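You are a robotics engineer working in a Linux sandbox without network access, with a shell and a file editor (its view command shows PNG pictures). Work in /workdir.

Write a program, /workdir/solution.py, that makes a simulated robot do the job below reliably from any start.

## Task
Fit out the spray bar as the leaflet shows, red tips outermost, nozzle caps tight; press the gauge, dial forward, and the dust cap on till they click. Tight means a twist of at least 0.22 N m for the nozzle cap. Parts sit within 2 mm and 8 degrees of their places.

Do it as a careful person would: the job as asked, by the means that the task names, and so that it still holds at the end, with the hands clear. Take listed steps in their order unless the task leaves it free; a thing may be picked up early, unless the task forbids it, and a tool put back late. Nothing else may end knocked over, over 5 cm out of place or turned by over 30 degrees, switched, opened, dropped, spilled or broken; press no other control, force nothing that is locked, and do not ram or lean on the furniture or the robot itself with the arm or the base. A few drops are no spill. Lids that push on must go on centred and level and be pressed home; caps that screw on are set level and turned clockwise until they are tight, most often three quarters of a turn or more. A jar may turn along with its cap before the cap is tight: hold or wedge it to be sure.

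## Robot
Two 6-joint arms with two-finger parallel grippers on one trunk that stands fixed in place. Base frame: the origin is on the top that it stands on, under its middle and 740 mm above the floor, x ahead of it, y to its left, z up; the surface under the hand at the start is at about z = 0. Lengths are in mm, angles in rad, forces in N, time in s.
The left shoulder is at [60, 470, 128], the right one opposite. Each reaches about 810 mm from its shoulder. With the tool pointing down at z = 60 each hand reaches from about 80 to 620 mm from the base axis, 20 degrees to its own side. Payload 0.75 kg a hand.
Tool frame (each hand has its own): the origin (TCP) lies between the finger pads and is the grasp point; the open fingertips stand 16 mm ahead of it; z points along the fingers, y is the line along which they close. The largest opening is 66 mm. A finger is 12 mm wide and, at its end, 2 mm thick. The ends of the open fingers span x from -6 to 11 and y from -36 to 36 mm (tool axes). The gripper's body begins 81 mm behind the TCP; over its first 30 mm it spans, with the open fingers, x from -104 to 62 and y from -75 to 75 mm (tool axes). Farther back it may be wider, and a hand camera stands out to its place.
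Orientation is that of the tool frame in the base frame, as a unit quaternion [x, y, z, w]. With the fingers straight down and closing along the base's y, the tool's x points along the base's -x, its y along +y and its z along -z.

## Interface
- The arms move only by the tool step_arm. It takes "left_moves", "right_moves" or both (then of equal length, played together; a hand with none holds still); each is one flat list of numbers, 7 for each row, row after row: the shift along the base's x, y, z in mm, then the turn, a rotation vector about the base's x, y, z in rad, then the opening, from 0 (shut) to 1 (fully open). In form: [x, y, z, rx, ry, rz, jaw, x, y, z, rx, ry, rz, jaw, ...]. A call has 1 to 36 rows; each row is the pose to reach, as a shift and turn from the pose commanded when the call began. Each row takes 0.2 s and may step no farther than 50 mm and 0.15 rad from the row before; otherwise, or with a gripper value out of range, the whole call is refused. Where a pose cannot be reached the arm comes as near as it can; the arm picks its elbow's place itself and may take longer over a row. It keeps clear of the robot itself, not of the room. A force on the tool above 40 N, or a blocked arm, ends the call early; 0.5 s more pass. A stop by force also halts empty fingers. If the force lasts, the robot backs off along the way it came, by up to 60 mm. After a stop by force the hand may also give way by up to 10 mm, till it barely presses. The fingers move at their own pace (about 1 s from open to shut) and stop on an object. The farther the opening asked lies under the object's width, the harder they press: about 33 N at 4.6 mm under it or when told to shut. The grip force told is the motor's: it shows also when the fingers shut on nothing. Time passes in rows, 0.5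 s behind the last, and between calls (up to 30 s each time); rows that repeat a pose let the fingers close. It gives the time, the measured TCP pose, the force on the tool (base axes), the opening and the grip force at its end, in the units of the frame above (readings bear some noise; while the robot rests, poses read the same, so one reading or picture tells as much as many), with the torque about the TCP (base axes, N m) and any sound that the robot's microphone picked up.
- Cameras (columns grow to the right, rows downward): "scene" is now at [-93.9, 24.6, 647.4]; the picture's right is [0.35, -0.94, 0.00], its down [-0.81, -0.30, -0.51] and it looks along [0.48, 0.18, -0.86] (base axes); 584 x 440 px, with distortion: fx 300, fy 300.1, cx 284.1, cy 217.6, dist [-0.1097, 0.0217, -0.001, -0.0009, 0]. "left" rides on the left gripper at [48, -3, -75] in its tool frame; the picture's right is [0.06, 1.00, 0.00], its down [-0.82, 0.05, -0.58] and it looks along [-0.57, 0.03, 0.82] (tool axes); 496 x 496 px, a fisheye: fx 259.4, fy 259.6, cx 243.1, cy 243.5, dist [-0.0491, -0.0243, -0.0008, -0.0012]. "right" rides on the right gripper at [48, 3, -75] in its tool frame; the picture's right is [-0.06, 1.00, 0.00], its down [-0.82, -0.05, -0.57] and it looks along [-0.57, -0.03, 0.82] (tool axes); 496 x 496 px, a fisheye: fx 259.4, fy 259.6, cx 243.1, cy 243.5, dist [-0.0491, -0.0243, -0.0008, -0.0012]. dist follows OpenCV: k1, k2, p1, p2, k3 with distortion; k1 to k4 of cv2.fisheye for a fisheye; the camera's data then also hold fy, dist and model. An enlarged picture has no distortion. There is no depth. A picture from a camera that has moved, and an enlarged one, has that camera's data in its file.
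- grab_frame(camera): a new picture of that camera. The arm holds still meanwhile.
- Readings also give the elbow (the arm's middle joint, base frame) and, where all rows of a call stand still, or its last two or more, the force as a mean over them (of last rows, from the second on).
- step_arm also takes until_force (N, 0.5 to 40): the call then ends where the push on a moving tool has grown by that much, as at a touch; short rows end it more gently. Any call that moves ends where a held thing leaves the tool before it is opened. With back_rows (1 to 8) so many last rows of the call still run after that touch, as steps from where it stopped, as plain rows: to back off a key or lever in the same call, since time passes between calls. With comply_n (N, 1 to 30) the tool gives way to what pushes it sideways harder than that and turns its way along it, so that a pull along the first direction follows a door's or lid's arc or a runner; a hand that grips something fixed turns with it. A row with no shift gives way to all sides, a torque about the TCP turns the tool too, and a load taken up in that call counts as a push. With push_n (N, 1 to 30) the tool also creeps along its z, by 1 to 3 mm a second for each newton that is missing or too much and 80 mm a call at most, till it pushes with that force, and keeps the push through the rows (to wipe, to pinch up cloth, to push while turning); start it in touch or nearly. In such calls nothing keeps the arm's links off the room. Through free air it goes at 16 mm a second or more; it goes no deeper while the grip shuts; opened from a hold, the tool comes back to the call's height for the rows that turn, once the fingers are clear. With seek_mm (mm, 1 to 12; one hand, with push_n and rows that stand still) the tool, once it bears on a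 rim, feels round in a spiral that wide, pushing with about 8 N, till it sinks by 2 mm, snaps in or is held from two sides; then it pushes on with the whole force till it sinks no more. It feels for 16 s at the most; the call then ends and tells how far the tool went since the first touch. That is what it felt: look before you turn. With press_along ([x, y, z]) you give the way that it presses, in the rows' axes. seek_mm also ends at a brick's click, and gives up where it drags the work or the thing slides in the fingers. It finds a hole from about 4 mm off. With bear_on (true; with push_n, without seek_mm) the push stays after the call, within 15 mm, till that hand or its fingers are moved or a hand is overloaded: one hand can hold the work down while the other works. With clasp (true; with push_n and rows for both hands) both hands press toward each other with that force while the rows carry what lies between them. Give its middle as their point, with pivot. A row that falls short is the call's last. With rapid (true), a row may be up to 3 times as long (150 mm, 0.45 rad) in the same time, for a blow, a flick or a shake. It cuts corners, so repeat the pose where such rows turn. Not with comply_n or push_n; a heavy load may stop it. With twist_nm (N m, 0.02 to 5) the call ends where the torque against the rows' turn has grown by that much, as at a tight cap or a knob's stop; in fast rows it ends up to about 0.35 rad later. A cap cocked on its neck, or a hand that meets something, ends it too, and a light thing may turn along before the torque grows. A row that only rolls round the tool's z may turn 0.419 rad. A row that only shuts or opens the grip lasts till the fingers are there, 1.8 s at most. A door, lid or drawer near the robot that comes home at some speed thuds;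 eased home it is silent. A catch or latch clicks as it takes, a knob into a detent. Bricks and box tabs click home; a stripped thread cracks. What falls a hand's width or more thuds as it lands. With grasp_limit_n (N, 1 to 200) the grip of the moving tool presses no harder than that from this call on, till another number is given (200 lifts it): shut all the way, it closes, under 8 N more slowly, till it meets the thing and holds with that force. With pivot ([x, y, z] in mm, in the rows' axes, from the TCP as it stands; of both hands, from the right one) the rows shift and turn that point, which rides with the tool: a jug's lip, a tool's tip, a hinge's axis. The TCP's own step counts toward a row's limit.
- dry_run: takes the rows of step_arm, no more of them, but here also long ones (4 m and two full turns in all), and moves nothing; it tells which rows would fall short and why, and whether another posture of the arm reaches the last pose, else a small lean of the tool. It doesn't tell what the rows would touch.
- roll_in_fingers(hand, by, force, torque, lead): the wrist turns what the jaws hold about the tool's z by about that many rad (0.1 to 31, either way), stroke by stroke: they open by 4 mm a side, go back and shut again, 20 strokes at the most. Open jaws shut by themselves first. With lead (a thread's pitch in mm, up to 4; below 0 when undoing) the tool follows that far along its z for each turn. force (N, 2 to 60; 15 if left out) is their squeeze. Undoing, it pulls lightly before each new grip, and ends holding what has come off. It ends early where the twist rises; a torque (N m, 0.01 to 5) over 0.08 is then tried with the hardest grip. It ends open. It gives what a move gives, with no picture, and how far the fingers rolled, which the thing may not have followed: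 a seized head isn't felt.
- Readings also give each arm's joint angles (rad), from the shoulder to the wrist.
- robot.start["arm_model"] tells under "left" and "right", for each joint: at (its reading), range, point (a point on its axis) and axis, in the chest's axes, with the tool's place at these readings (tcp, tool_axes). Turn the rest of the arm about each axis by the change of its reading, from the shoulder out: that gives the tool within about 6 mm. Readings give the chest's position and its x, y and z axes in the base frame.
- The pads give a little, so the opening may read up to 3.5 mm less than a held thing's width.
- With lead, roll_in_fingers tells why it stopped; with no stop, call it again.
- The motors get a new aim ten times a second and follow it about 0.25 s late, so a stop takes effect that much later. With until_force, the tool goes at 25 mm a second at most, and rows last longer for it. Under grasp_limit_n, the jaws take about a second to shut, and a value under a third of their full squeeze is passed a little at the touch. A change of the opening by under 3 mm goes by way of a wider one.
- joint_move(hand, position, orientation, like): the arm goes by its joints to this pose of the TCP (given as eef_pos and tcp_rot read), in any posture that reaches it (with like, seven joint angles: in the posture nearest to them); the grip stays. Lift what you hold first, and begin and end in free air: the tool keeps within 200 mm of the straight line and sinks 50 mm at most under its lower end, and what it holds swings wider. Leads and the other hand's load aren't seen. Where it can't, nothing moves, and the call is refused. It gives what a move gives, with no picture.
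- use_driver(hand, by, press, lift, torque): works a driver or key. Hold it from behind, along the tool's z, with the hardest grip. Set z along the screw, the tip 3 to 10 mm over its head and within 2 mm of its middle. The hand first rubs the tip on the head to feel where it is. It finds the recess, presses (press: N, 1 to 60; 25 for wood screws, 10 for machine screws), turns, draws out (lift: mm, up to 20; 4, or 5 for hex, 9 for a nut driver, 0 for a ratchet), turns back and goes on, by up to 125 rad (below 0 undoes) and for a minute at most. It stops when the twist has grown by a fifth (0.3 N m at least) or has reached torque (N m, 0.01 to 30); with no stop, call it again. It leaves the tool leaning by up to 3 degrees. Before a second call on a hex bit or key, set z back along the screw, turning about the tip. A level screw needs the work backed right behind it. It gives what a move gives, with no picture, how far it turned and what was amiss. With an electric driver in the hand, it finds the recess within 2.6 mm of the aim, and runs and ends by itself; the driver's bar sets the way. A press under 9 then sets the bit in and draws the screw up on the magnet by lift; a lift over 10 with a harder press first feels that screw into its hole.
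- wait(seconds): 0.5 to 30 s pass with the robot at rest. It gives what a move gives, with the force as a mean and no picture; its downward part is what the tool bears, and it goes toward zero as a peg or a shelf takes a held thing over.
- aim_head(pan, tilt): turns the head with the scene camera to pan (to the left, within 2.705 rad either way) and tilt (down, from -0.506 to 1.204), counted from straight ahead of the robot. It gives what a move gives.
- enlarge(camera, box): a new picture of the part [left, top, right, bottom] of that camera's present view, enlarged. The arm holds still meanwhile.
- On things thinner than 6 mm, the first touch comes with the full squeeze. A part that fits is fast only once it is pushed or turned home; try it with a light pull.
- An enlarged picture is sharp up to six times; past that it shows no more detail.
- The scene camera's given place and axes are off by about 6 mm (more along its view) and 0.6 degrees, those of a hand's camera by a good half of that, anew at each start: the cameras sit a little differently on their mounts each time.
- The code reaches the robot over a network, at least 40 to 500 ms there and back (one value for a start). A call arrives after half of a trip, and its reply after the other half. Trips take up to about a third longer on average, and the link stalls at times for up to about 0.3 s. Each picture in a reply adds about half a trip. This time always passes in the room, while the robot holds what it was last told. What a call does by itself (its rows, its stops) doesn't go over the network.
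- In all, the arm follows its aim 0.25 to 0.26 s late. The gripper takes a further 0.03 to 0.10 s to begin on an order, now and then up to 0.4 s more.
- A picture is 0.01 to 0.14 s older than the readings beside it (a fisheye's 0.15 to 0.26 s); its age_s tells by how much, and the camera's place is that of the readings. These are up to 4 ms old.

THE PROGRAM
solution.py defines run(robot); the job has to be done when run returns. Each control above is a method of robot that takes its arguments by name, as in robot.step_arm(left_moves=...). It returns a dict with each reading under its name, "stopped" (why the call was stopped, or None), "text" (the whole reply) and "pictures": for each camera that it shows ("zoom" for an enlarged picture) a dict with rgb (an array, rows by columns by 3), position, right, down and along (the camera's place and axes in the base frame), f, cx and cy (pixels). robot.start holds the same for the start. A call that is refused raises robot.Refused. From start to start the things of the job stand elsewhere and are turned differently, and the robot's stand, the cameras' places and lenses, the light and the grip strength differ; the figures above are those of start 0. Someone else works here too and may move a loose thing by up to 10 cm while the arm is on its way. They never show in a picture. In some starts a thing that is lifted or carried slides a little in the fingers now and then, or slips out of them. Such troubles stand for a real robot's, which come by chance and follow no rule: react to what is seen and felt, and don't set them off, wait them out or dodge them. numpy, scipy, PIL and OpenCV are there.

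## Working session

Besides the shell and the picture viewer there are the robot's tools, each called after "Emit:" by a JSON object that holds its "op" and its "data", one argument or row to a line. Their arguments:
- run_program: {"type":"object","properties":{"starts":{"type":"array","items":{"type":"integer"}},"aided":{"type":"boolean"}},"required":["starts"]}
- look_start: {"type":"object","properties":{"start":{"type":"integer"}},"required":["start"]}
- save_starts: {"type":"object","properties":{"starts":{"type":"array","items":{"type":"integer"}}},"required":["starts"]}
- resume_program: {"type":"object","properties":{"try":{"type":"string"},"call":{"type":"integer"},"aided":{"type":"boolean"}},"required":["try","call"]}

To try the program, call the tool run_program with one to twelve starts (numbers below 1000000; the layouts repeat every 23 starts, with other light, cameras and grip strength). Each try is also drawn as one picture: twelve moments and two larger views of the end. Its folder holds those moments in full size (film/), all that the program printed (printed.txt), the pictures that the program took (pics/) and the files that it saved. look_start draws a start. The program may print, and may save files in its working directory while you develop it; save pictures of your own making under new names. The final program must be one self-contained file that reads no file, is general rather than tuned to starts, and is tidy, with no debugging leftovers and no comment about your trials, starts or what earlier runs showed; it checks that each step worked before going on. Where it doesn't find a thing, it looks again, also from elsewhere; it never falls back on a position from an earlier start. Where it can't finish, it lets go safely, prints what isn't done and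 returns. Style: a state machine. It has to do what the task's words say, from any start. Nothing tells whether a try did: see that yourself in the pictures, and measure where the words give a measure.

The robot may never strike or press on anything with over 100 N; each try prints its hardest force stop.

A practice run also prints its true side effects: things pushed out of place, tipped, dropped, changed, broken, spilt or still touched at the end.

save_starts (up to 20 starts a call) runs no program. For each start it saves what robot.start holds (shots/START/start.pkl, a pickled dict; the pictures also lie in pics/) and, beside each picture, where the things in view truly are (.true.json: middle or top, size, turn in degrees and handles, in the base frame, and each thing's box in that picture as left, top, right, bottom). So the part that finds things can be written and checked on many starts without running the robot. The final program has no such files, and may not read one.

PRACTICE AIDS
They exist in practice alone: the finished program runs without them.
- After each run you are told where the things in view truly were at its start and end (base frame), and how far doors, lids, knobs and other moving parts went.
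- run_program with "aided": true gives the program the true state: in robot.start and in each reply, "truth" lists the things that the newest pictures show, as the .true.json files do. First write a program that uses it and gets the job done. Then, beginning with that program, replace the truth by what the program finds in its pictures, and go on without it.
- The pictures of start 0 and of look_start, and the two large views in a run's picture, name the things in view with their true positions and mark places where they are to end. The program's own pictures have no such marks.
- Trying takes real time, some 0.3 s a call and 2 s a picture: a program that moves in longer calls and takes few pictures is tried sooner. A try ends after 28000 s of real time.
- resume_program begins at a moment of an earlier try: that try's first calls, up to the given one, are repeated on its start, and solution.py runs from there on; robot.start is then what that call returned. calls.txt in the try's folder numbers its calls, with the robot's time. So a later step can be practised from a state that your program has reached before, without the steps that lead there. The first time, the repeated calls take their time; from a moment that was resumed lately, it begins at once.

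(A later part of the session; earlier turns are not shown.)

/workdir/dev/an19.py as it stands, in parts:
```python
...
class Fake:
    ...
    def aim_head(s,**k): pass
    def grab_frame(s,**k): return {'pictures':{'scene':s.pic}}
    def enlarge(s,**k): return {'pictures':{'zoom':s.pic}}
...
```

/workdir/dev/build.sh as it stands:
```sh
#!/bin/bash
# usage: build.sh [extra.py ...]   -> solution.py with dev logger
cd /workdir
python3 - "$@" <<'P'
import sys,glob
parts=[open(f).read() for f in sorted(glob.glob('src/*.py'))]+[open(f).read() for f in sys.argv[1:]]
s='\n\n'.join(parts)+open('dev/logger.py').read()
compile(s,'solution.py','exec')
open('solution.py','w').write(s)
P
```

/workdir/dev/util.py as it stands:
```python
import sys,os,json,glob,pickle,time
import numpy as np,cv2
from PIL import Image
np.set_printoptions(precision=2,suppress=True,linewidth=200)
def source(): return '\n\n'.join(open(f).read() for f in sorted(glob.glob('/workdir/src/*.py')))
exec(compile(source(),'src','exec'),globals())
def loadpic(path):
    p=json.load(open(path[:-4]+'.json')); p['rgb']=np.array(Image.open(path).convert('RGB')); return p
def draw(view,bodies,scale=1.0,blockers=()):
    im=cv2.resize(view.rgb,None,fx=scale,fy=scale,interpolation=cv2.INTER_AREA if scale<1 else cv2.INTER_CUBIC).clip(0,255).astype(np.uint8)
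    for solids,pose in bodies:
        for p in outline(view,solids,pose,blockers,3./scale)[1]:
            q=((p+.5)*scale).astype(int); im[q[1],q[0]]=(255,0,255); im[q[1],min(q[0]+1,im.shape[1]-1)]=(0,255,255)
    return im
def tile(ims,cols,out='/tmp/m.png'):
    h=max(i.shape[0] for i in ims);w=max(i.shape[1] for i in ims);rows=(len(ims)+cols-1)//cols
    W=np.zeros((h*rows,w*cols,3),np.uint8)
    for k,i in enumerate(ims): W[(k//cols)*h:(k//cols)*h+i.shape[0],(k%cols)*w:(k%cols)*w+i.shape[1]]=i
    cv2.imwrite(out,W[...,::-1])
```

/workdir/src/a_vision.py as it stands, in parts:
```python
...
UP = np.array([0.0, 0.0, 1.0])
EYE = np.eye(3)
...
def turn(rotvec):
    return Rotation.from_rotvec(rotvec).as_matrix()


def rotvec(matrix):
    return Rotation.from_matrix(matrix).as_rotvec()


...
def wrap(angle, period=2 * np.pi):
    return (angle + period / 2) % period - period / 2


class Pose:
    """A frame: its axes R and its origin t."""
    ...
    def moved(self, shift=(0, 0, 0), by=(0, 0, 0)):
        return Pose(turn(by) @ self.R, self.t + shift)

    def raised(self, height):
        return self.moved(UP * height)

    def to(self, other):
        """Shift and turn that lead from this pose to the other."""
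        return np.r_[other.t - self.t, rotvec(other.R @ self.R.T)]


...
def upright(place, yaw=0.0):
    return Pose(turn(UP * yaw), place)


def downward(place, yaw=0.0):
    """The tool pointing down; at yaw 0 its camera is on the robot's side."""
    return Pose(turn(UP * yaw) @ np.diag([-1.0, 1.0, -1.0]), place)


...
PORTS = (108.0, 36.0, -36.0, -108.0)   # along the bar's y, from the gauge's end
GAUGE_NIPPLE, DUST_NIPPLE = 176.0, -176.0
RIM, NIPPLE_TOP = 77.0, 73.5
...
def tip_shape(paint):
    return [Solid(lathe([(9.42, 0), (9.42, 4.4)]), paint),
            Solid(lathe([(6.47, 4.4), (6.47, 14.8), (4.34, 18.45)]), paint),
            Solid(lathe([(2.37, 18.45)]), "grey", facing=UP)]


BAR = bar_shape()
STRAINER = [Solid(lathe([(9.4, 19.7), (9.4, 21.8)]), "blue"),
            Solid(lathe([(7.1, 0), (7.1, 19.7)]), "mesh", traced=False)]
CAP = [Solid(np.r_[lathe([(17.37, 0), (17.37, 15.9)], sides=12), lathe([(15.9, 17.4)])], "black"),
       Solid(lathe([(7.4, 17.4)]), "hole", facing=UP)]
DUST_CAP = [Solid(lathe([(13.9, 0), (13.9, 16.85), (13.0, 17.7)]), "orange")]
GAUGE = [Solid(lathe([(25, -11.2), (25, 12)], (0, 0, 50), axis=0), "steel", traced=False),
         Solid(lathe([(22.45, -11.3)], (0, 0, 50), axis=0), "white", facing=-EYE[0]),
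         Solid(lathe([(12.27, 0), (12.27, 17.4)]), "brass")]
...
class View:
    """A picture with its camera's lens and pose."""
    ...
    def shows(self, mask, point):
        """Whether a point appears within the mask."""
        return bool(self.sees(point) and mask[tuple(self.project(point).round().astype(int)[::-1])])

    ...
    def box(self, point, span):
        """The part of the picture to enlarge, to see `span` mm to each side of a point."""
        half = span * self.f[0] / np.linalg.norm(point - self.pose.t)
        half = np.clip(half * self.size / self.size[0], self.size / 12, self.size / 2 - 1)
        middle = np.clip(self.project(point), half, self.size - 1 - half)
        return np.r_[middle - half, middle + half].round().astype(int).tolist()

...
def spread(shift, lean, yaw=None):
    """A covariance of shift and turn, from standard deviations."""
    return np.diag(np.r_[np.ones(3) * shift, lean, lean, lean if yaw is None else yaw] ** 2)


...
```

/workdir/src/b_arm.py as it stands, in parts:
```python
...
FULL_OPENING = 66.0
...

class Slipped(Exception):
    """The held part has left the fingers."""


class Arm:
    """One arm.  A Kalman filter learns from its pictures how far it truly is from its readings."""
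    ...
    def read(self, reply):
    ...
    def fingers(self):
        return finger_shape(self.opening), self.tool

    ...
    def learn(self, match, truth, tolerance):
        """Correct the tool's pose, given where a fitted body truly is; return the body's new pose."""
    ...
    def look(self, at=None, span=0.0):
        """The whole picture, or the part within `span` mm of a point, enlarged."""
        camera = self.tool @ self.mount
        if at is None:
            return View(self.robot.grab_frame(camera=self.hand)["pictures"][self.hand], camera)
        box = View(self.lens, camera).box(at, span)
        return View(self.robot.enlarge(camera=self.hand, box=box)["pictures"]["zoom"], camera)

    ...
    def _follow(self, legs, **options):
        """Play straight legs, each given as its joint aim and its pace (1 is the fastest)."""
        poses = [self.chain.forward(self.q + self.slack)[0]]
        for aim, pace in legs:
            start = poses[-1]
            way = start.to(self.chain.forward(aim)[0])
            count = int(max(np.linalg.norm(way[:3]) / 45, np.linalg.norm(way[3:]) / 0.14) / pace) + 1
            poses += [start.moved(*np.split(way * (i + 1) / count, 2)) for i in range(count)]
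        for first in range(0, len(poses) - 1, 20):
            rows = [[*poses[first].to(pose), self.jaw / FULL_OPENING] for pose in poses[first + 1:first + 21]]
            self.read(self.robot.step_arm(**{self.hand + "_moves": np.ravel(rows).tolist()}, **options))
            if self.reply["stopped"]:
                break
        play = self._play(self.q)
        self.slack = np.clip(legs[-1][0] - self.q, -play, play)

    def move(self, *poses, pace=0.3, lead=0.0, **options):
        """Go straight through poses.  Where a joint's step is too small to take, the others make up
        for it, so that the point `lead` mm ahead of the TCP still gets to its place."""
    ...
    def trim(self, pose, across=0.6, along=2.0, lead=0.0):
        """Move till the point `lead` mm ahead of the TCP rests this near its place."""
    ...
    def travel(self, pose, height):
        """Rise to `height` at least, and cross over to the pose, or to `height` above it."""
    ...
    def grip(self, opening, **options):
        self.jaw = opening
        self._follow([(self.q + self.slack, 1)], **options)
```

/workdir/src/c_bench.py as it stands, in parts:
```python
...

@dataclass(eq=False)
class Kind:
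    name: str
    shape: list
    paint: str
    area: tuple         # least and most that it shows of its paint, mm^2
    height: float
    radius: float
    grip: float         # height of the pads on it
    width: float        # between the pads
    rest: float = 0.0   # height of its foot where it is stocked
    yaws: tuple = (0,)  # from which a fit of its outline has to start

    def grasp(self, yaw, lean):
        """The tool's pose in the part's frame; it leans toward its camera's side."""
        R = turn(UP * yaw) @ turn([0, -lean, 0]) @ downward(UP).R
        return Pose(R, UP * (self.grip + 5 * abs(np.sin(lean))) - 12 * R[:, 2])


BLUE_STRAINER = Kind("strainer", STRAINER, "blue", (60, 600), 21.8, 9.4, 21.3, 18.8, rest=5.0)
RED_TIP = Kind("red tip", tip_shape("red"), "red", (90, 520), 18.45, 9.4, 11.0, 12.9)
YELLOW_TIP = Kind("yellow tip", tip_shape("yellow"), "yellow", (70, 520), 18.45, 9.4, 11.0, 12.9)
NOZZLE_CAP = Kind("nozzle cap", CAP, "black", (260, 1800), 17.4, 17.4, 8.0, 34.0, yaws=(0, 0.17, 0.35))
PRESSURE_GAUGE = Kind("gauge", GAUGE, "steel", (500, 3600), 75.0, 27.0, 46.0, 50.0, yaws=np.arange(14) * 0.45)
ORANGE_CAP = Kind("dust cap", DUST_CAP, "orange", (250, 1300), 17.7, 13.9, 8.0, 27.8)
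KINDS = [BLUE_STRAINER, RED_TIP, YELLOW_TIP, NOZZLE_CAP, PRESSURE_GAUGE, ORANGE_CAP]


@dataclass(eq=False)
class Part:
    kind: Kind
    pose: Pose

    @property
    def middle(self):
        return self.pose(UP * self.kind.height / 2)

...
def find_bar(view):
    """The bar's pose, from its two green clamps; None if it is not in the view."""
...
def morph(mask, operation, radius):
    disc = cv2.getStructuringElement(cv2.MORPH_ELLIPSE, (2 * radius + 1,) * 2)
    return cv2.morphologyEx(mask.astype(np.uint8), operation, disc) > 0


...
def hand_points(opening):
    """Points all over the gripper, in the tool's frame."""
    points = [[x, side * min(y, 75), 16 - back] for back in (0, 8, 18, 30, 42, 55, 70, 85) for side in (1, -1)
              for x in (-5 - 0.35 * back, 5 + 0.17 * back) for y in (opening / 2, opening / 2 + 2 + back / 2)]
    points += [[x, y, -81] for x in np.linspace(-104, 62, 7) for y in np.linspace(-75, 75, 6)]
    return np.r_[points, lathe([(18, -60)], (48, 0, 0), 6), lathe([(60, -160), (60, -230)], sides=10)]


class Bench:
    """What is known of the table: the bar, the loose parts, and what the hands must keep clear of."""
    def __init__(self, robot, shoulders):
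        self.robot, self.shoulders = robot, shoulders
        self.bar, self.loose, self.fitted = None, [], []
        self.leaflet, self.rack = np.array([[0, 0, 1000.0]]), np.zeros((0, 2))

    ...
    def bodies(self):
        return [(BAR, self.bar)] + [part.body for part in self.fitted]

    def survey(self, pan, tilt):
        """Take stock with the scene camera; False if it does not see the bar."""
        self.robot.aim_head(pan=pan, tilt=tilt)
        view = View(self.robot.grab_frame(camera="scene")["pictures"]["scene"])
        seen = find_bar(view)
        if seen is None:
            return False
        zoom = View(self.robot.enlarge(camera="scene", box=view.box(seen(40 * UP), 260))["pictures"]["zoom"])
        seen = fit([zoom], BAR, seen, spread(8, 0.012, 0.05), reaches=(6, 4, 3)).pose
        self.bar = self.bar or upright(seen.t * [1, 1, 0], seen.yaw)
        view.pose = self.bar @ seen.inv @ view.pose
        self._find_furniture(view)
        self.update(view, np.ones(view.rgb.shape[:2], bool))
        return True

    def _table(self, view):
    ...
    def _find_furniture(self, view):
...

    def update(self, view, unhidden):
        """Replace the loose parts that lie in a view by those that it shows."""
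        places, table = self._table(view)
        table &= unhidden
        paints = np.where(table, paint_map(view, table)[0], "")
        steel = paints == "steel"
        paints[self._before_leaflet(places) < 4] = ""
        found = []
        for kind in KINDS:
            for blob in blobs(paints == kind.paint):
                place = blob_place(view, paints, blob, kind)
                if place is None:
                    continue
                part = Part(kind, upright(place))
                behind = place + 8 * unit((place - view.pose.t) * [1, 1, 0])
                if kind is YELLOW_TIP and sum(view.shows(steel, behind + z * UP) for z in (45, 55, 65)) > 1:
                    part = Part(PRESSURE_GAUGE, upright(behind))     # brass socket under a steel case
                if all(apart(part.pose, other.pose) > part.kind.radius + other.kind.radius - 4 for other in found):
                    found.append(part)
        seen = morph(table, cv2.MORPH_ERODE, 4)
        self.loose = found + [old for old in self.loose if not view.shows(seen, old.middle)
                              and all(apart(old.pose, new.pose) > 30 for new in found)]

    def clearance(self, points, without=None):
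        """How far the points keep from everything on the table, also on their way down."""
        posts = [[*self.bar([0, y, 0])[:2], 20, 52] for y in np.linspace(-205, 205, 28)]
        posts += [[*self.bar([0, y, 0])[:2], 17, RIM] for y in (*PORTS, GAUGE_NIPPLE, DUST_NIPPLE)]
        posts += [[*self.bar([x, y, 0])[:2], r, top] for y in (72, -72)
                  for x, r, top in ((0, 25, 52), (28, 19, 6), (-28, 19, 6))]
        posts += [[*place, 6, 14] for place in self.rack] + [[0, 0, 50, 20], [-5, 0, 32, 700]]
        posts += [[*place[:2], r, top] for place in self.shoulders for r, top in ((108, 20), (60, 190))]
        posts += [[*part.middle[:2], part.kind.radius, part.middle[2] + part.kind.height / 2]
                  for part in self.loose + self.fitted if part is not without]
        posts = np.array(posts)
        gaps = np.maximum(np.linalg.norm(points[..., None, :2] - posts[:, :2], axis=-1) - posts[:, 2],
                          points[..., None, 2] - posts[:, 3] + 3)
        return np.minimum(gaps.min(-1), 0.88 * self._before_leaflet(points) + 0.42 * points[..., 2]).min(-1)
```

View /tmp/m.png

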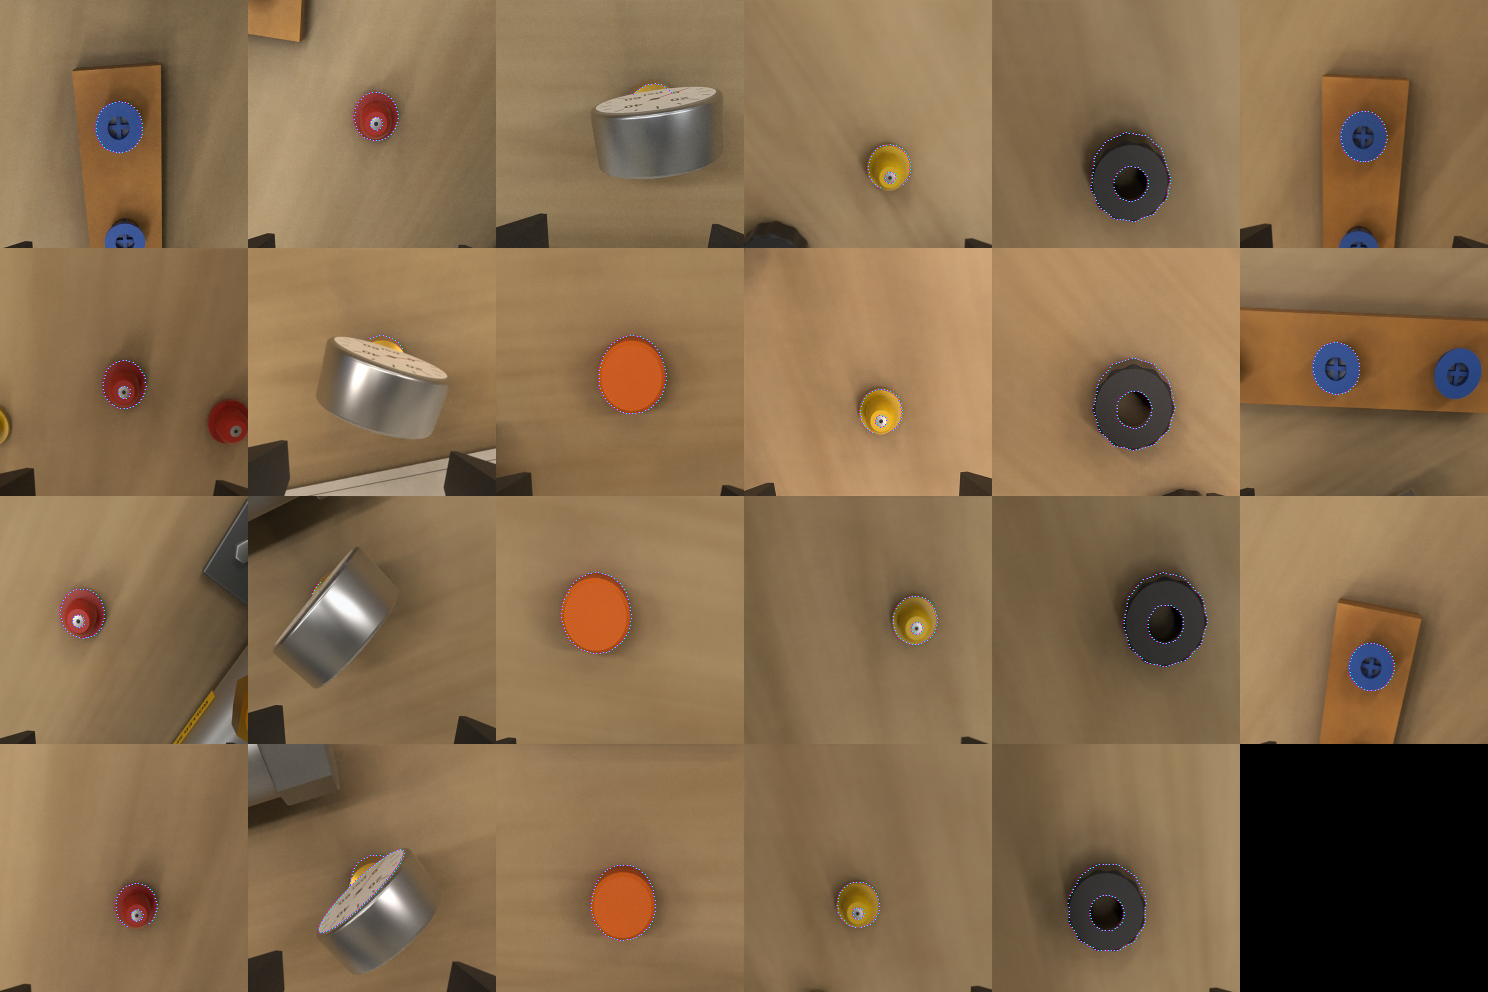

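View /tmp/m2.png

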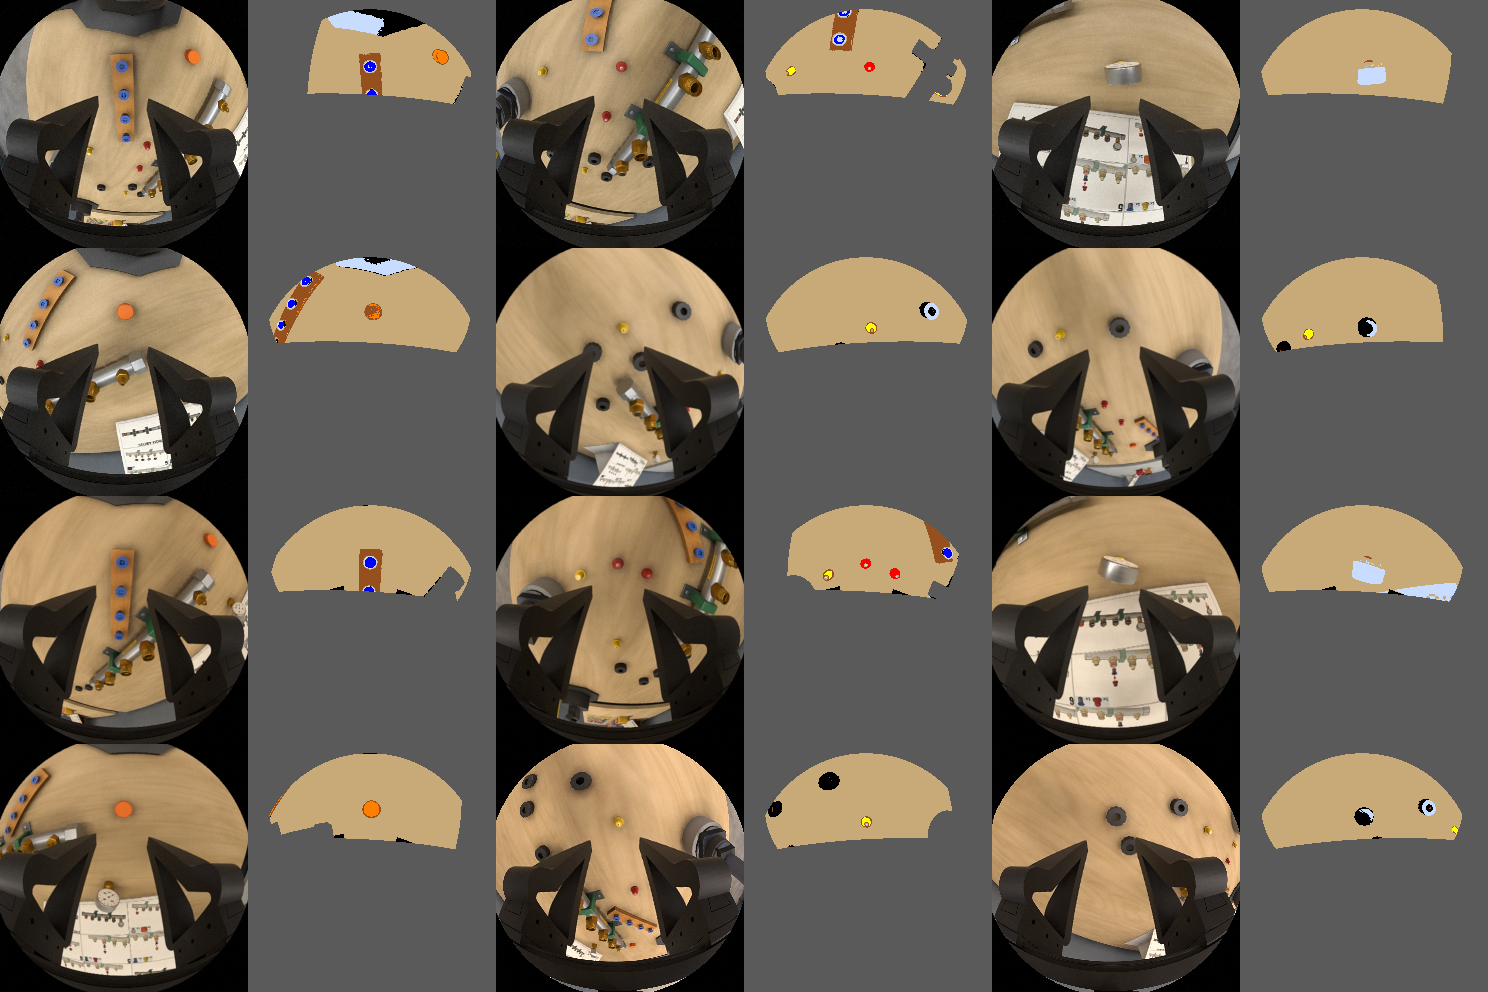

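```bash
cd /workdir && python3 - <<'E'
s=open('src/c_bench.py').read()
a=s.index('@dataclass(eq=False)\nclass Kind'); b=s.index('KINDS = [')
s=s[:a]+'''@dataclass(eq=False)
class Kind:
    name: str
    shape: list
    paint: str
    area: tuple         # least and most that it shows of its paint, mm^2
    height: float
    radius: float
    grip: float         # height of the pads on it
    width: float        # between the pads
    hover: float        # height of its foot as it is lined up over its place,
    release: float      # as the hand has brought it down,
    seat: float         # and when it is home
    rest: float = 0.0   # height of its foot where it is stocked
    squeeze: float = 15.0
    yaws: tuple = (0,)  # from which a fit of its outline has to start

    @property
    def opening(self):
        return min(self.width + 18, FULL_OPENING)

    def grasp(self, yaw, lean):
        """The tool's pose in the part's frame; it leans toward its camera's side."""
        R = turn(UP * yaw) @ turn([0, -lean, 0]) @ downward(UP).R
        return Pose(R, UP * (self.grip + 5 * abs(np.sin(lean))) - 12 * R[:, 2])


BLUE_STRAINER = Kind("strainer", STRAINER, "blue", (60, 600), 21.8, 9.4, 21.3, 18.8, 83, 61.2, 51.3, rest=5.0)
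RED_TIP = Kind("red tip", tip_shape("red"), "red", (90, 520), 18.45, 9.4, 11.0, 12.9, 83, 73.1, 73.1)
YELLOW_TIP = Kind("yellow tip", tip_shape("yellow"), "yellow", (70, 520), 18.45, 9.4, 11.0, 12.9, 83, 73.1, 73.1)
NOZZLE_CAP = Kind("nozzle cap", CAP, "black", (260, 1800), 17.4, 17.4, 8.0, 34.0, 96, 68, 62.6,
                  yaws=(0, 0.17, 0.35))
PRESSURE_GAUGE = Kind("gauge", GAUGE, "steel", (500, 3600), 75.0, 27.0, 46.0, 50.0, 82, 66, 58.3,
                      squeeze=40, yaws=np.arange(14) * 0.45)
ORANGE_CAP = Kind("dust cap", DUST_CAP, "orange", (250, 1300), 17.7, 13.9, 8.0, 27.8, 82, 66, 58.3, squeeze=40)
'''+s[b:]
s=s.replace('''    def survey(self, pan, tilt):
        """Take stock with the scene camera; False if it does not see the bar."""
        self.robot.aim_head(pan=pan, tilt=tilt)
        view = View(self.robot.grab_frame(camera="scene")["pictures"]["scene"])
        seen = find_bar(view)
        if seen is None:
            return False
        zoom = View(self.robot.enlarge(camera="scene", box=view.box(seen(40 * UP), 260))["pictures"]["zoom"])
        seen = fit([zoom], BAR, seen, spread(8, 0.012, 0.05), reaches=(6, 4, 3)).pose
        self.bar = self.bar or upright(seen.t * [1, 1, 0], seen.yaw)
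        view.pose = self.bar @ seen.inv @ view.pose
        self._find_furniture(view)
        self.update(view, np.ones(view.rgb.shape[:2], bool))
        return True
''','''    def _scene(self, pose=None):
        return View(self.robot.grab_frame(camera="scene")["pictures"]["scene"], pose)

    def aim(self, pan, tilt):
        """Turn the scene camera and fix its pose by the bar; False if it does not see the bar."""
        self.robot.aim_head(pan=pan, tilt=tilt)
        view = self._scene()
        seen = find_bar(view)
        if seen is None:
            return False
        zoom = View(self.robot.enlarge(camera="scene", box=view.box(seen(40 * UP), 260))["pictures"]["zoom"])
        seen = fit([zoom], BAR, seen, spread(8, 0.012, 0.05), reaches=(6, 4, 3)).pose
        self.bar = self.bar or upright(seen.t * [1, 1, 0], seen.yaw)
        self.camera = self.bar @ seen.inv @ view.pose
        return True

    def survey(self):
        """Take stock with the scene camera."""
        view = self._scene(self.camera)
        self._find_furniture(view)
        self.loose = self.parts_in(view, np.ones(view.rgb.shape[:2], bool))
''')
s=s.replace("self.bar, self.loose, self.fitted = None, [], []","self.bar, self.camera, self.loose, self.fitted = None, None, [], []")
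s=s.replace('''    def update(self, view, unhidden):
        """Replace the loose parts that lie in a view by those that it shows."""''','''    def parts_in(self, view, unhidden):
        """What looks like a loose part in a view."""''')
a=s.index("        seen = morph(table, cv2.MORPH_ERODE, 4)"); b=s.index("    def clearance")
s=s[:a]+"        return found\n\n"+s[b:]
open('src/c_bench.py','w').write(s)

s=open('src/b_arm.py').read()
s=s.replace('''class Slipped(Exception):
    """The held part has left the fingers."""''','''class Trouble(Exception):
    """A step did not go as it should."""''')
s=s.replace('''        self.slack = np.clip(legs[-1][0] - self.q, -play, play)
''','''        self.slack = np.clip(legs[-1][0] - self.q, -play, play)
        if self.reply["stopped"]:
            raise Trouble(f"the {self.hand} arm was stopped: {self.reply['stopped']}")
''')
open('src/b_arm.py','w').write(s)
E
cat > src/d_job.py <<'E'
# ---------------------------------------------------------------- the job

TRAVEL = 150.0          # the TCP's height on its way
YAWS = np.arange(24) * np.pi / 12
LEANS = (0.0, 0.26, 0.52)


@dataclass
class Step:
    kind: Kind
    y: float            # its place along the bar
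    troubles: int = 0


def leaflet_steps():
    steps = []
    for y, tip in zip(PORTS, (RED_TIP, YELLOW_TIP, YELLOW_TIP, RED_TIP)):
        steps += [Step(BLUE_STRAINER, y), Step(tip, y)]
    steps += [Step(NOZZLE_CAP, y) for y in PORTS]
    return steps + [Step(PRESSURE_GAUGE, GAUGE_NIPPLE), Step(ORANGE_CAP, DUST_NIPPLE)]


@dataclass
class Grasp:
    merit: float
    arm: Arm
    part: Part
    pose: Pose
    lean: float


class Job:
    """The state machine: each state is a method that returns the next one."""

    def __init__(self, robot):
        self.robot = robot
        self.arms = [Arm(robot, hand) for hand in ("left", "right")]
        self.bench = Bench(robot, [arm.shoulder for arm in self.arms])
        self.steps = leaflet_steps()
        self.arm = self.plan = self.held = None

    def run(self):
        state = self.begin
        while state:
            note("STATE", state.__name__, self.kind.name if self.steps else "")  # dev
            try:
                state = state()
            except Trouble as trouble:
                state = self.give_up(trouble)

    @property
    def kind(self):
        return self.steps[0].kind

    def place(self, height):
        """The pose of the present step's part over its place."""
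        return self.bench.bar @ upright([0, self.steps[0].y, height])

    @property
    def fitter(self):
        """The arm that serves the present step's place."""
        return min(self.arms, key=lambda arm: np.linalg.norm(self.place(0).t - arm.shoulder))

    # -- planning

    def best_grasp(self, arm, part, leans=None):
        kind, gauge = part.kind, part.kind is PRESSURE_GAUGE
        options = [(part.pose @ kind.grasp(yaw, lean), lean)
                   for lean in leans or LEANS[gauge:] for yaw in (YAWS[:1] if gauge else YAWS)]
        hand = hand_points(kind.opening)
        gaps = self.bench.clearance(np.array([pose(hand) for pose, _ in options]), part)
        grasps = []
        for (pose, lean), gap in zip(options, gaps):
            twist, stretch = abs(arm.twist(pose)), arm.stretch(pose.raised(30))
            merit = min(gap, 14) - 22 * lean - twist - 100 * (twist > 2.7) - 600 * max(stretch - 0.95, 0)
            grasps.append(Grasp(merit, arm, part, pose, lean))
        return max(grasps, key=lambda grasp: grasp.merit)

    def is_direct(self, grasp):
        """Whether the part can go to its place in this grasp."""
        return grasp.arm is self.fitter and (grasp.lean == 0 or self.kind is PRESSURE_GAUGE)

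    def free_spot(self):
        """A clear place on the table that both the holding and the fitting arm reach."""
        spots = np.array([[x, y, 0.0] for x in range(130, 330, 10) for y in range(-400, 400, 10)])
        reach = np.max([np.linalg.norm((spots - arm.shoulder)[:, :2], axis=1) for arm in (self.arm, self.fitter)], 0)
        room = self.bench.clearance(spots[:, None], self.plan.part)
        way = np.linalg.norm(spots - self.plan.part.pose.t, axis=1)
        return spots[np.argmax(np.minimum(room, 70) - np.maximum(reach - 510, 0) - 0.02 * way)]

    # -- measuring

    def sight_bar(self, view, doubt, blockers=(), **search):
        """Correct the arm's pose by the bar in a view, and the view's pose with it."""
        arm = self.arm
        match = fit([view], BAR, self.bench.bar, doubt,
                    [arm.fingers, *blockers, *self.bench.bodies[1:]], **search)
        note("bar", match.pose(self.place(RIM).t @ EYE * 0 + [0, self.steps[0].y, RIM]) - self.place(RIM).t, np.degrees(self.bench.bar.to(match.pose)[3:]), match.share, match.count)  # dev
        if match.share < 0.4 or match.count < 60:
            raise Trouble("the hand's camera does not find the bar")
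        arm.learn(match, self.bench.bar, spread(0.1, 0.002))
        view.pose = arm.tool @ arm.mount

    def sight_part(self, span, radius):
        """Find the planned part anew with the hand's camera."""
        part, kind = self.plan.part, self.kind
        view = self.arm.look(part.middle, span)
        match = max((fit([view], kind.shape, part.pose.moved(by=yaw * UP), spread((8, 8, 4), 0.02, 0.3),
                         [self.arm.fingers, *self.bench.bodies], radius) for yaw in kind.yaws),
                    key=lambda match: match.count * match.share)
        note("part", match.pose.t, match.pose.t - part.pose.t, np.degrees([match.pose.lean, match.pose.yaw]), match.share, match.count)  # dev
        if match.share < 0.6 or match.count < 30:
            raise Trouble(f"the {kind.name} is not where it was")
        part.pose = upright(match.pose.t, match.pose.yaw if len(kind.yaws) > 1 else 0)

    def sight_held(self, view):
        """Measure how the part sits in the fingers."""
        tool = self.arm.tool
        axes = np.kron(np.eye(2), tool.R)
        doubt = axes @ np.diag([2.5, 1.5, 2.5, 0.03, 0.1, 0.1]) ** 2 @ axes.T
        match = fit([view], self.kind.shape, tool @ self.held, doubt, [self.arm.fingers], 5, (16, 8, 5, 3))
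        note("held", (tool.inv @ match.pose).t, np.degrees(rotvec((tool.inv @ match.pose).R @ self.held.R.T)), match.share, match.count)  # dev
        if match.share < 0.5 or match.count < 30:
            raise Trouble(f"the {self.kind.name} is not seen in the fingers")
        self.held = tool.inv @ match.pose

    def sight_both(self):
        """Measure the held part and the bar in one picture; return the part's pose on the bar's place."""
        arm = self.arm
        view = arm.look((arm.tool @ self.held).t / 2 + self.place(60).t / 2, 55)
        self.sight_held(view)
        self.sight_bar(view, spread(4, 0.02), [(self.kind.shape, arm.tool @ self.held)], radius=6, reaches=(14, 8, 5, 3))
        offset = self.place(0).inv @ arm.tool @ self.held
        note("offset", offset.t, np.degrees(rotvec(offset.R)))  # dev
        return offset

    def carrying(self, goal, yaw):
        """The tool's pose that has the held part upright at the goal, with the tool at this yaw."""
        pose = goal @ self.held.inv
        if self.kind is not PRESSURE_GAUGE:
            pose = goal.moved(by=UP * wrap(yaw - pose.yaw)) @ self.held.inv
        return pose

    def over_place(self, height):
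        return self.carrying(self.place(height), self.bench.bar.yaw)

    # -- states

    def begin(self):
        for arm in self.arms:
            arm.jaw = 40
            arm.travel(arm.home, 300)
        if not any(self.bench.aim(pan, 0.95) for pan in (0.15, 0.4, -0.1)):
            raise Trouble("the spray bar is not to be seen")
        return self.calibrate

    def calibrate(self):
        """Find each hand camera's seat by the fingers, and each arm's errors by the bar."""
        bar = self.bench.bar
        for self.arm, y in zip(self.arms, (100, -150)):
            arm = self.arm
            arm.travel(downward(bar([0, y, 175]), bar.yaw), 175)
            view = arm.look(arm.tool([0, 0, 6]), 40)
            match = max((fit([view], *arm.fingers, spread(4, 0.006), radius=radius, reaches=(2 * radius, 12, 6, 3))
                         for radius in (6, 10)), key=lambda match: match.share)
            note("fingers", (arm.tool.inv @ match.pose).t, match.share)  # dev
            if match.share < 0.6:
                raise Trouble("a hand's camera does not find its fingers")
            arm.mount = match.pose.inv @ view.pose
            self.sight_bar(arm.look(), spread(20, 0.07), radius=40, reaches=(14, 8, 5, 3))
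            self.sight_bar(arm.look(bar([0, y, 50]), 110), spread(4, 0.02))
            arm.travel(arm.home, TRAVEL)
        return self.choose

    def choose(self):
        """Take stock, and choose the part, the arm and the grasp for the present step."""
        if not self.steps:
            return self.finish
        self.bench.survey()
        grasps = [self.best_grasp(arm, part) for part in self.bench.loose if part.kind is self.kind
                  for arm in self.arms]
        if not grasps:
            raise Trouble(f"no {self.kind.name} is to be seen")
        self.plan = max(grasps, key=lambda grasp: grasp.merit + 8 * self.is_direct(grasp))
        self.arm = self.plan.arm
        note("plan", self.arm.hand, self.plan.part.pose.t, self.plan.merit, self.plan.lean, np.degrees(self.plan.pose.yaw))  # dev
        return self.inspect

    def inspect(self):
        """Look at the part from above; the gauge, from before its dial."""
        arm, pose = self.arm, self.plan.pose
        arm.jaw = self.kind.opening
        arm.travel(pose.moved(50 * pose.R[:, 0] * (self.kind is PRESSURE_GAUGE)), TRAVEL)
        self.sight_part(60, 22)
        self.plan = self.best_grasp(arm, self.plan.part)
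        return self.grasp

    def grasp(self):
        arm, kind, part = self.arm, self.kind, self.plan.part
        arm.travel(self.plan.pose, TRAVEL)
        arm.move(self.plan.pose.raised(kind.height - kind.grip + 20), pace=0.7)
        before = part.pose
        self.sight_part(max(35, 0.7 * kind.height), 8)
        pose = part.pose @ before.inv @ self.plan.pose if kind is PRESSURE_GAUGE else self.plan.pose.moved(part.pose.t - before.t)
        arm.trim(pose.raised(kind.height - kind.grip + 10), 1.5, 4)
        arm.trim(pose, 1.0, 1.5, 12)
        note("grasp miss", arm.tool.to(pose))  # dev
        self.held = arm.tool.inv @ part.pose
        self.held.t[1] = 0
        arm.grip(0, grasp_limit_n=kind.squeeze)
        note("opening", arm.opening, arm.reply[arm.hand + "_grip_force"])  # dev
        if not kind.width - 5 < arm.opening < kind.width + 2.5:
            raise Trouble(f"the fingers missed the {kind.name}")
        arm.move(arm.tool.raised(30))
        return self.offer if self.is_direct(self.plan) else self.ferry

    def ferry(self):
        """Stand the part where the fitting arm can take it from straight above."""
        arm = self.arm
        self.plan.part.pose = goal = upright(self.free_spot())
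        yaw = self.best_grasp(arm, self.plan.part, [self.plan.lean]).pose.yaw
        note("ferry to", goal.t, np.degrees(yaw))  # dev
        arm.travel(self.carrying(goal, yaw), TRAVEL)
        self.sight_held(arm.look((arm.tool @ self.held).t, 45))
        arm.move(self.carrying(goal.raised(15), yaw), pace=0.7)
        arm.move(self.carrying(goal.raised(-4), yaw), pace=0.15)
        note("set down at", (arm.tool @ self.held).t)  # dev
        return self.let_go

    def let_go(self):
        arm = self.arm
        arm.grip(self.kind.opening)
        arm.move(arm.tool.raised(30))
        arm.travel(arm.home, TRAVEL)
        return self.choose

    def offer(self):
        """Bring the part over its place and line it up."""
        arm, kind = self.arm, self.kind
        arm.travel(self.over_place(kind.hover + 25), TRAVEL)
        self.sight_both()
        for _ in range(4):
            arm.trim(self.over_place(kind.hover), 0.6, 2.5, self.held.t[2])
            offset = self.sight_both()
            if np.hypot(*offset.t[:2]) < 0.8 and offset.lean < 0.05:
                break
        return self.insert

    def insert(self):
        arm, kind = self.arm, self.kind
        arm.move(self.over_place(kind.release), pace=0.15, lead=self.held.t[2])
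        note("inserted", (self.place(0).inv @ arm.tool @ self.held).t, arm.reply[arm.hand + "_wrist_force"])  # dev
        self.sight_both()
        return self.check

    def check(self):
        arm, kind = self.arm, self.kind
        arm.grip(kind.opening)
        arm.look(self.place(kind.seat + kind.height).t, 45)  # dev
        arm.move(arm.tool.raised(25))
        arm.move(downward(self.place(130)([22, 0, 0]), self.bench.bar.yaw), pace=0.7)
        view = arm.look(self.place(70).t, 50)
        part = Part(kind, self.place(kind.seat))
        self.sight_bar(view, spread(4, 0.02), [part.body])
        match = fit([view], kind.shape, part.pose, spread((2, 2, 5), 0.05, 0.3), [arm.fingers], 4)
        note("check", (self.place(0).inv @ match.pose).t, np.degrees(match.pose.lean), match.share, match.count)  # dev
        self.bench.fitted.append(part)
        self.steps.pop(0)
        arm.travel(arm.home, TRAVEL)
        return self.choose

    def give_up(self, trouble):
        print("Not done:", trouble)

    def finish(self):
        print("Done")


def run(robot):
    Job(robot).run()
E
cat > dev/logger.py <<'E'


# ---- dev only
import pickle as _pickle, traceback as _tb
np.set_printoptions(precision=2, suppress=True, linewidth=200)
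_G = {'f': None, 'log': None, 'fits': [], 'clock': 0}
def note(*a):
    if _G['f']:
        print('%3d %5.0f' % (len(_G['log']) - 1, _G['clock']), *['%.2f' % x if isinstance(x, float) else x for x in a], file=_G['f']); _G['f'].flush()
def _name(solids):
    if solids is BAR: return 'BAR'
    for k in KINDS:
        if solids is k.shape: return k.name
    return 2 * (solids[0].corners[0, 1] + 0.1)
_fit = fit
def fit(views, solids, guess, prior, blockers=(), radius=0.0, reaches=(10, 5, 3)):
    m = _fit(views, solids, guess, prior, blockers, radius, reaches)
    P = lambda p: (p.R, p.t)
    if _G['log']: _G['fits'].append(dict(call=max(i for i, l in enumerate(_G['log']) if l[0] in ('enlarge', 'grab_frame')), view=P(views[0].pose), solids=_name(solids), guess=P(guess), prior=prior,
        blockers=[(_name(s), P(p)) for s, p in blockers], radius=radius, reaches=reaches, pose=P(m.pose), share=m.share, count=m.count))
    return m
class _Log:
    def __init__(s, robot):
        s._r, s.start, s.Refused, s.log = robot, robot.start, robot.Refused, [('start', {}, robot.start)]
    def __getattr__(s, name):
        def call(**kw):
            try: r = getattr(s._r, name)(**kw)
            except s.Refused as e:
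                s.log.append((name, kw, str(e))); note('REFUSED', name, e); raise
            s.log.append((name, kw, r)); _G['clock'] = r.get('clock', _G['clock'])
            if r.get('stopped'): note('STOPPED', r['stopped'])
            return r
        return call
_run = run
def run(robot):
    g = _Log(robot); _G['log'] = g.log; _G['f'] = open('dev.txt', 'w')
    try: _run(g)
    except Exception: note(_tb.format_exc()); raise
    finally:
        _pickle.dump(g.log, open('log.pkl', 'wb')); _pickle.dump(_G['fits'], open('fits.pkl', 'wb')); _G['f'].close()
E
cat > dev/x1.py <<'E'
_steps = leaflet_steps
def leaflet_steps(): return _steps()[:4]
E
sed -i 's/^exec(compile/def note(*a): pass\nexec(compile/' dev/util.py
dev/build.sh dev/x1.py && python3 -c "import solution"
```

```text
(no output)
```

Emit:
{"op": "run_program", "data": {
  "starts": [0,8],
  "aided": true
}}

```text
start 0: the program ran to its end; ended at 71 s after 47 calls; force stops 0; side effects: sb tip is still touched; picture: runs/011_start0/film.png
truly, at the start (base frame, mm): blue strainer middle [95.0, 313.0, 16.0], turned -71.0 degrees; blue strainer middle [112.0, 266.0, 16.0], turned -71.0 degrees; blue strainer middle [128.0, 219.0, 16.0], turned -71.0 degrees; blue strainer middle [145.0, 171.0, 16.0], turned -71.0 degrees; red cone tip middle [207.0, 147.0, 10.0], turned -57.0 degrees; yellow cone tip middle [71.0, 85.0, 10.0], turned -64.0 degrees; yellow cone tip middle [244.0, -155.0, 10.0], turned -68.0 degrees; red cone tip middle [227.0, 48.0, 10.0], turned -79.0 degrees; nozzle cap middle [136.0, -132.0, 9.0], turned -85.0 degrees; nozzle cap middle [250.0, -83.0, 9.0], turned -102.0 degrees; nozzle cap middle [386.0, -30.0, 9.0], turned -71.0 degrees; nozzle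 cap middle [314.0, -151.0, 9.0], turned -117.0 degrees; pressure gauge middle [435.0, 455.0, 38.0], turned -81.0 degrees; orange dust cap middle [211.0, 378.0, 9.0], turned -79.0 degrees; strainer rack middle [120.0, 242.0, 7.0], turned -71.0 degrees; leaflet middle [614.0, 394.0, 133.0], turned -98.0 degrees
truly, at the end (base frame, mm): blue strainer middle [95.0, 314.0, 16.0], turned -71.0 degrees; blue strainer middle [112.0, 266.0, 16.0], turned -71.0 degrees; blue strainer middle [300.0, 258.0, 63.0], turned 9.0 degrees; blue strainer middle [145.0, 172.0, 16.0], turned -71.0 degrees; red cone tip middle [209.0, 147.0, 10.0], turned -50.0 degrees; yellow cone tip middle [71.0, 85.0, 10.0], turned -64.0 degrees; yellow cone tip middle [244.0, -155.0, 10.0], turned -68.0 degrees; red cone tip middle [227.0, 48.0, 10.0], turned -79.0 degrees; nozzle cap middle [136.0, -132.0, 9.0], turned -85.0 degrees; nozzle cap middle [250.0, -83.0, 9.0], turned -102.0 degrees; nozzle cap middle [386.0, -30.0, 9.0], turned -71.0 degrees; nozzle cap middle [314.0, -151.0, 9.0], turned -117.0 degrees; pressure gauge middle [435.0, 455.0, 38.0], turned -81.0 degrees; orange dust cap middle [211.0, 378.0, 9.0], turned -79.0 degrees; strainer rack middle [120.0, 243.0, 7.0], turned -71.0 degrees
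Not done: the fingers missed the red tip

start 8: the program ran to its end; ended at 203 s after 142 calls; force stops 0; side effects: none; picture: runs/011_start8/film.png
truly, at the start (base frame, mm): blue strainer middle [246.0, 408.0, 16.0], turned -122.0 degrees; blue strainer middle [219.0, 365.0, 16.0], turned -122.0 degrees; blue strainer middle [193.0, 323.0, 16.0], turned -122.0 degrees; blue strainer middle [166.0, 281.0, 16.0], turned -122.0 degrees; red cone tip middle [223.0, 167.0, 10.0], turned -102.0 degrees; yellow cone tip middle [256.0, -14.0, 10.0], turned -111.0 degrees; yellow cone tip middle [138.0, -8.0, 10.0], turned -54.0 degrees; red cone tip middle [88.0, 102.0, 10.0], turned -103.0 degrees; nozzle cap middle [139.0, -155.0, 9.0], turned -119.0 degrees; nozzle cap middle [317.0, -91.0, 9.0], turned -85.0 degrees; nozzle cap middle [446.0, -144.0, 9.0], turned -72.0 degrees; nozzle cap middle [288.0, -166.0, 9.0], turned -61.0 degrees; pressure gauge middle [358.0, 339.0, 38.0], turned -65.0 degrees; orange dust cap middle [339.0, 496.0, 9.0], turned -100.0 degrees; strainer rack middle [206.0, 344.0, 7.0], turned -122.0 degrees; leaflet middle [593.0, 436.0, 133.0], turned -96.0 degrees
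truly, at the end (base frame, mm): blue strainer middle [300.0, 185.0, 63.0], turned -103.0 degrees; blue strainer middle [219.0, 365.0, 16.0], turned -122.0 degrees; blue strainer middle [193.0, 323.0, 16.0], turned -122.0 degrees; blue strainer middle [300.0, 258.0, 63.0], turned -55.0 degrees; red cone tip middle [300.0, 259.0, 84.0], turned -73.0 degrees; yellow cone tip middle [256.0, -14.0, 10.0], turned -111.0 degrees; yellow cone tip middle [300.0, 187.0, 84.0], turned 37.0 degrees; red cone tip middle [88.0, 102.0, 10.0], turned -103.0 degrees; nozzle cap middle [139.0, -155.0, 9.0], turned -119.0 degrees; nozzle cap middle [317.0, -91.0, 9.0], turned -85.0 degrees; nozzle cap middle [446.0, -144.0, 9.0], turned -72.0 degrees; nozzle cap middle [288.0, -166.0, 9.0], turned -61.0 degrees; pressure gauge middle [358.0, 339.0, 38.0], turned -65.0 degrees; orange dust cap middle [339.0, 496.0, 9.0], turned -100.0 degrees; strainer rack middle [206.0, 344.0, 7.0], turned -122.0 degrees; leaflet middle [593.0, 436.0, 133.0], turned -96.0 degrees
Done
```

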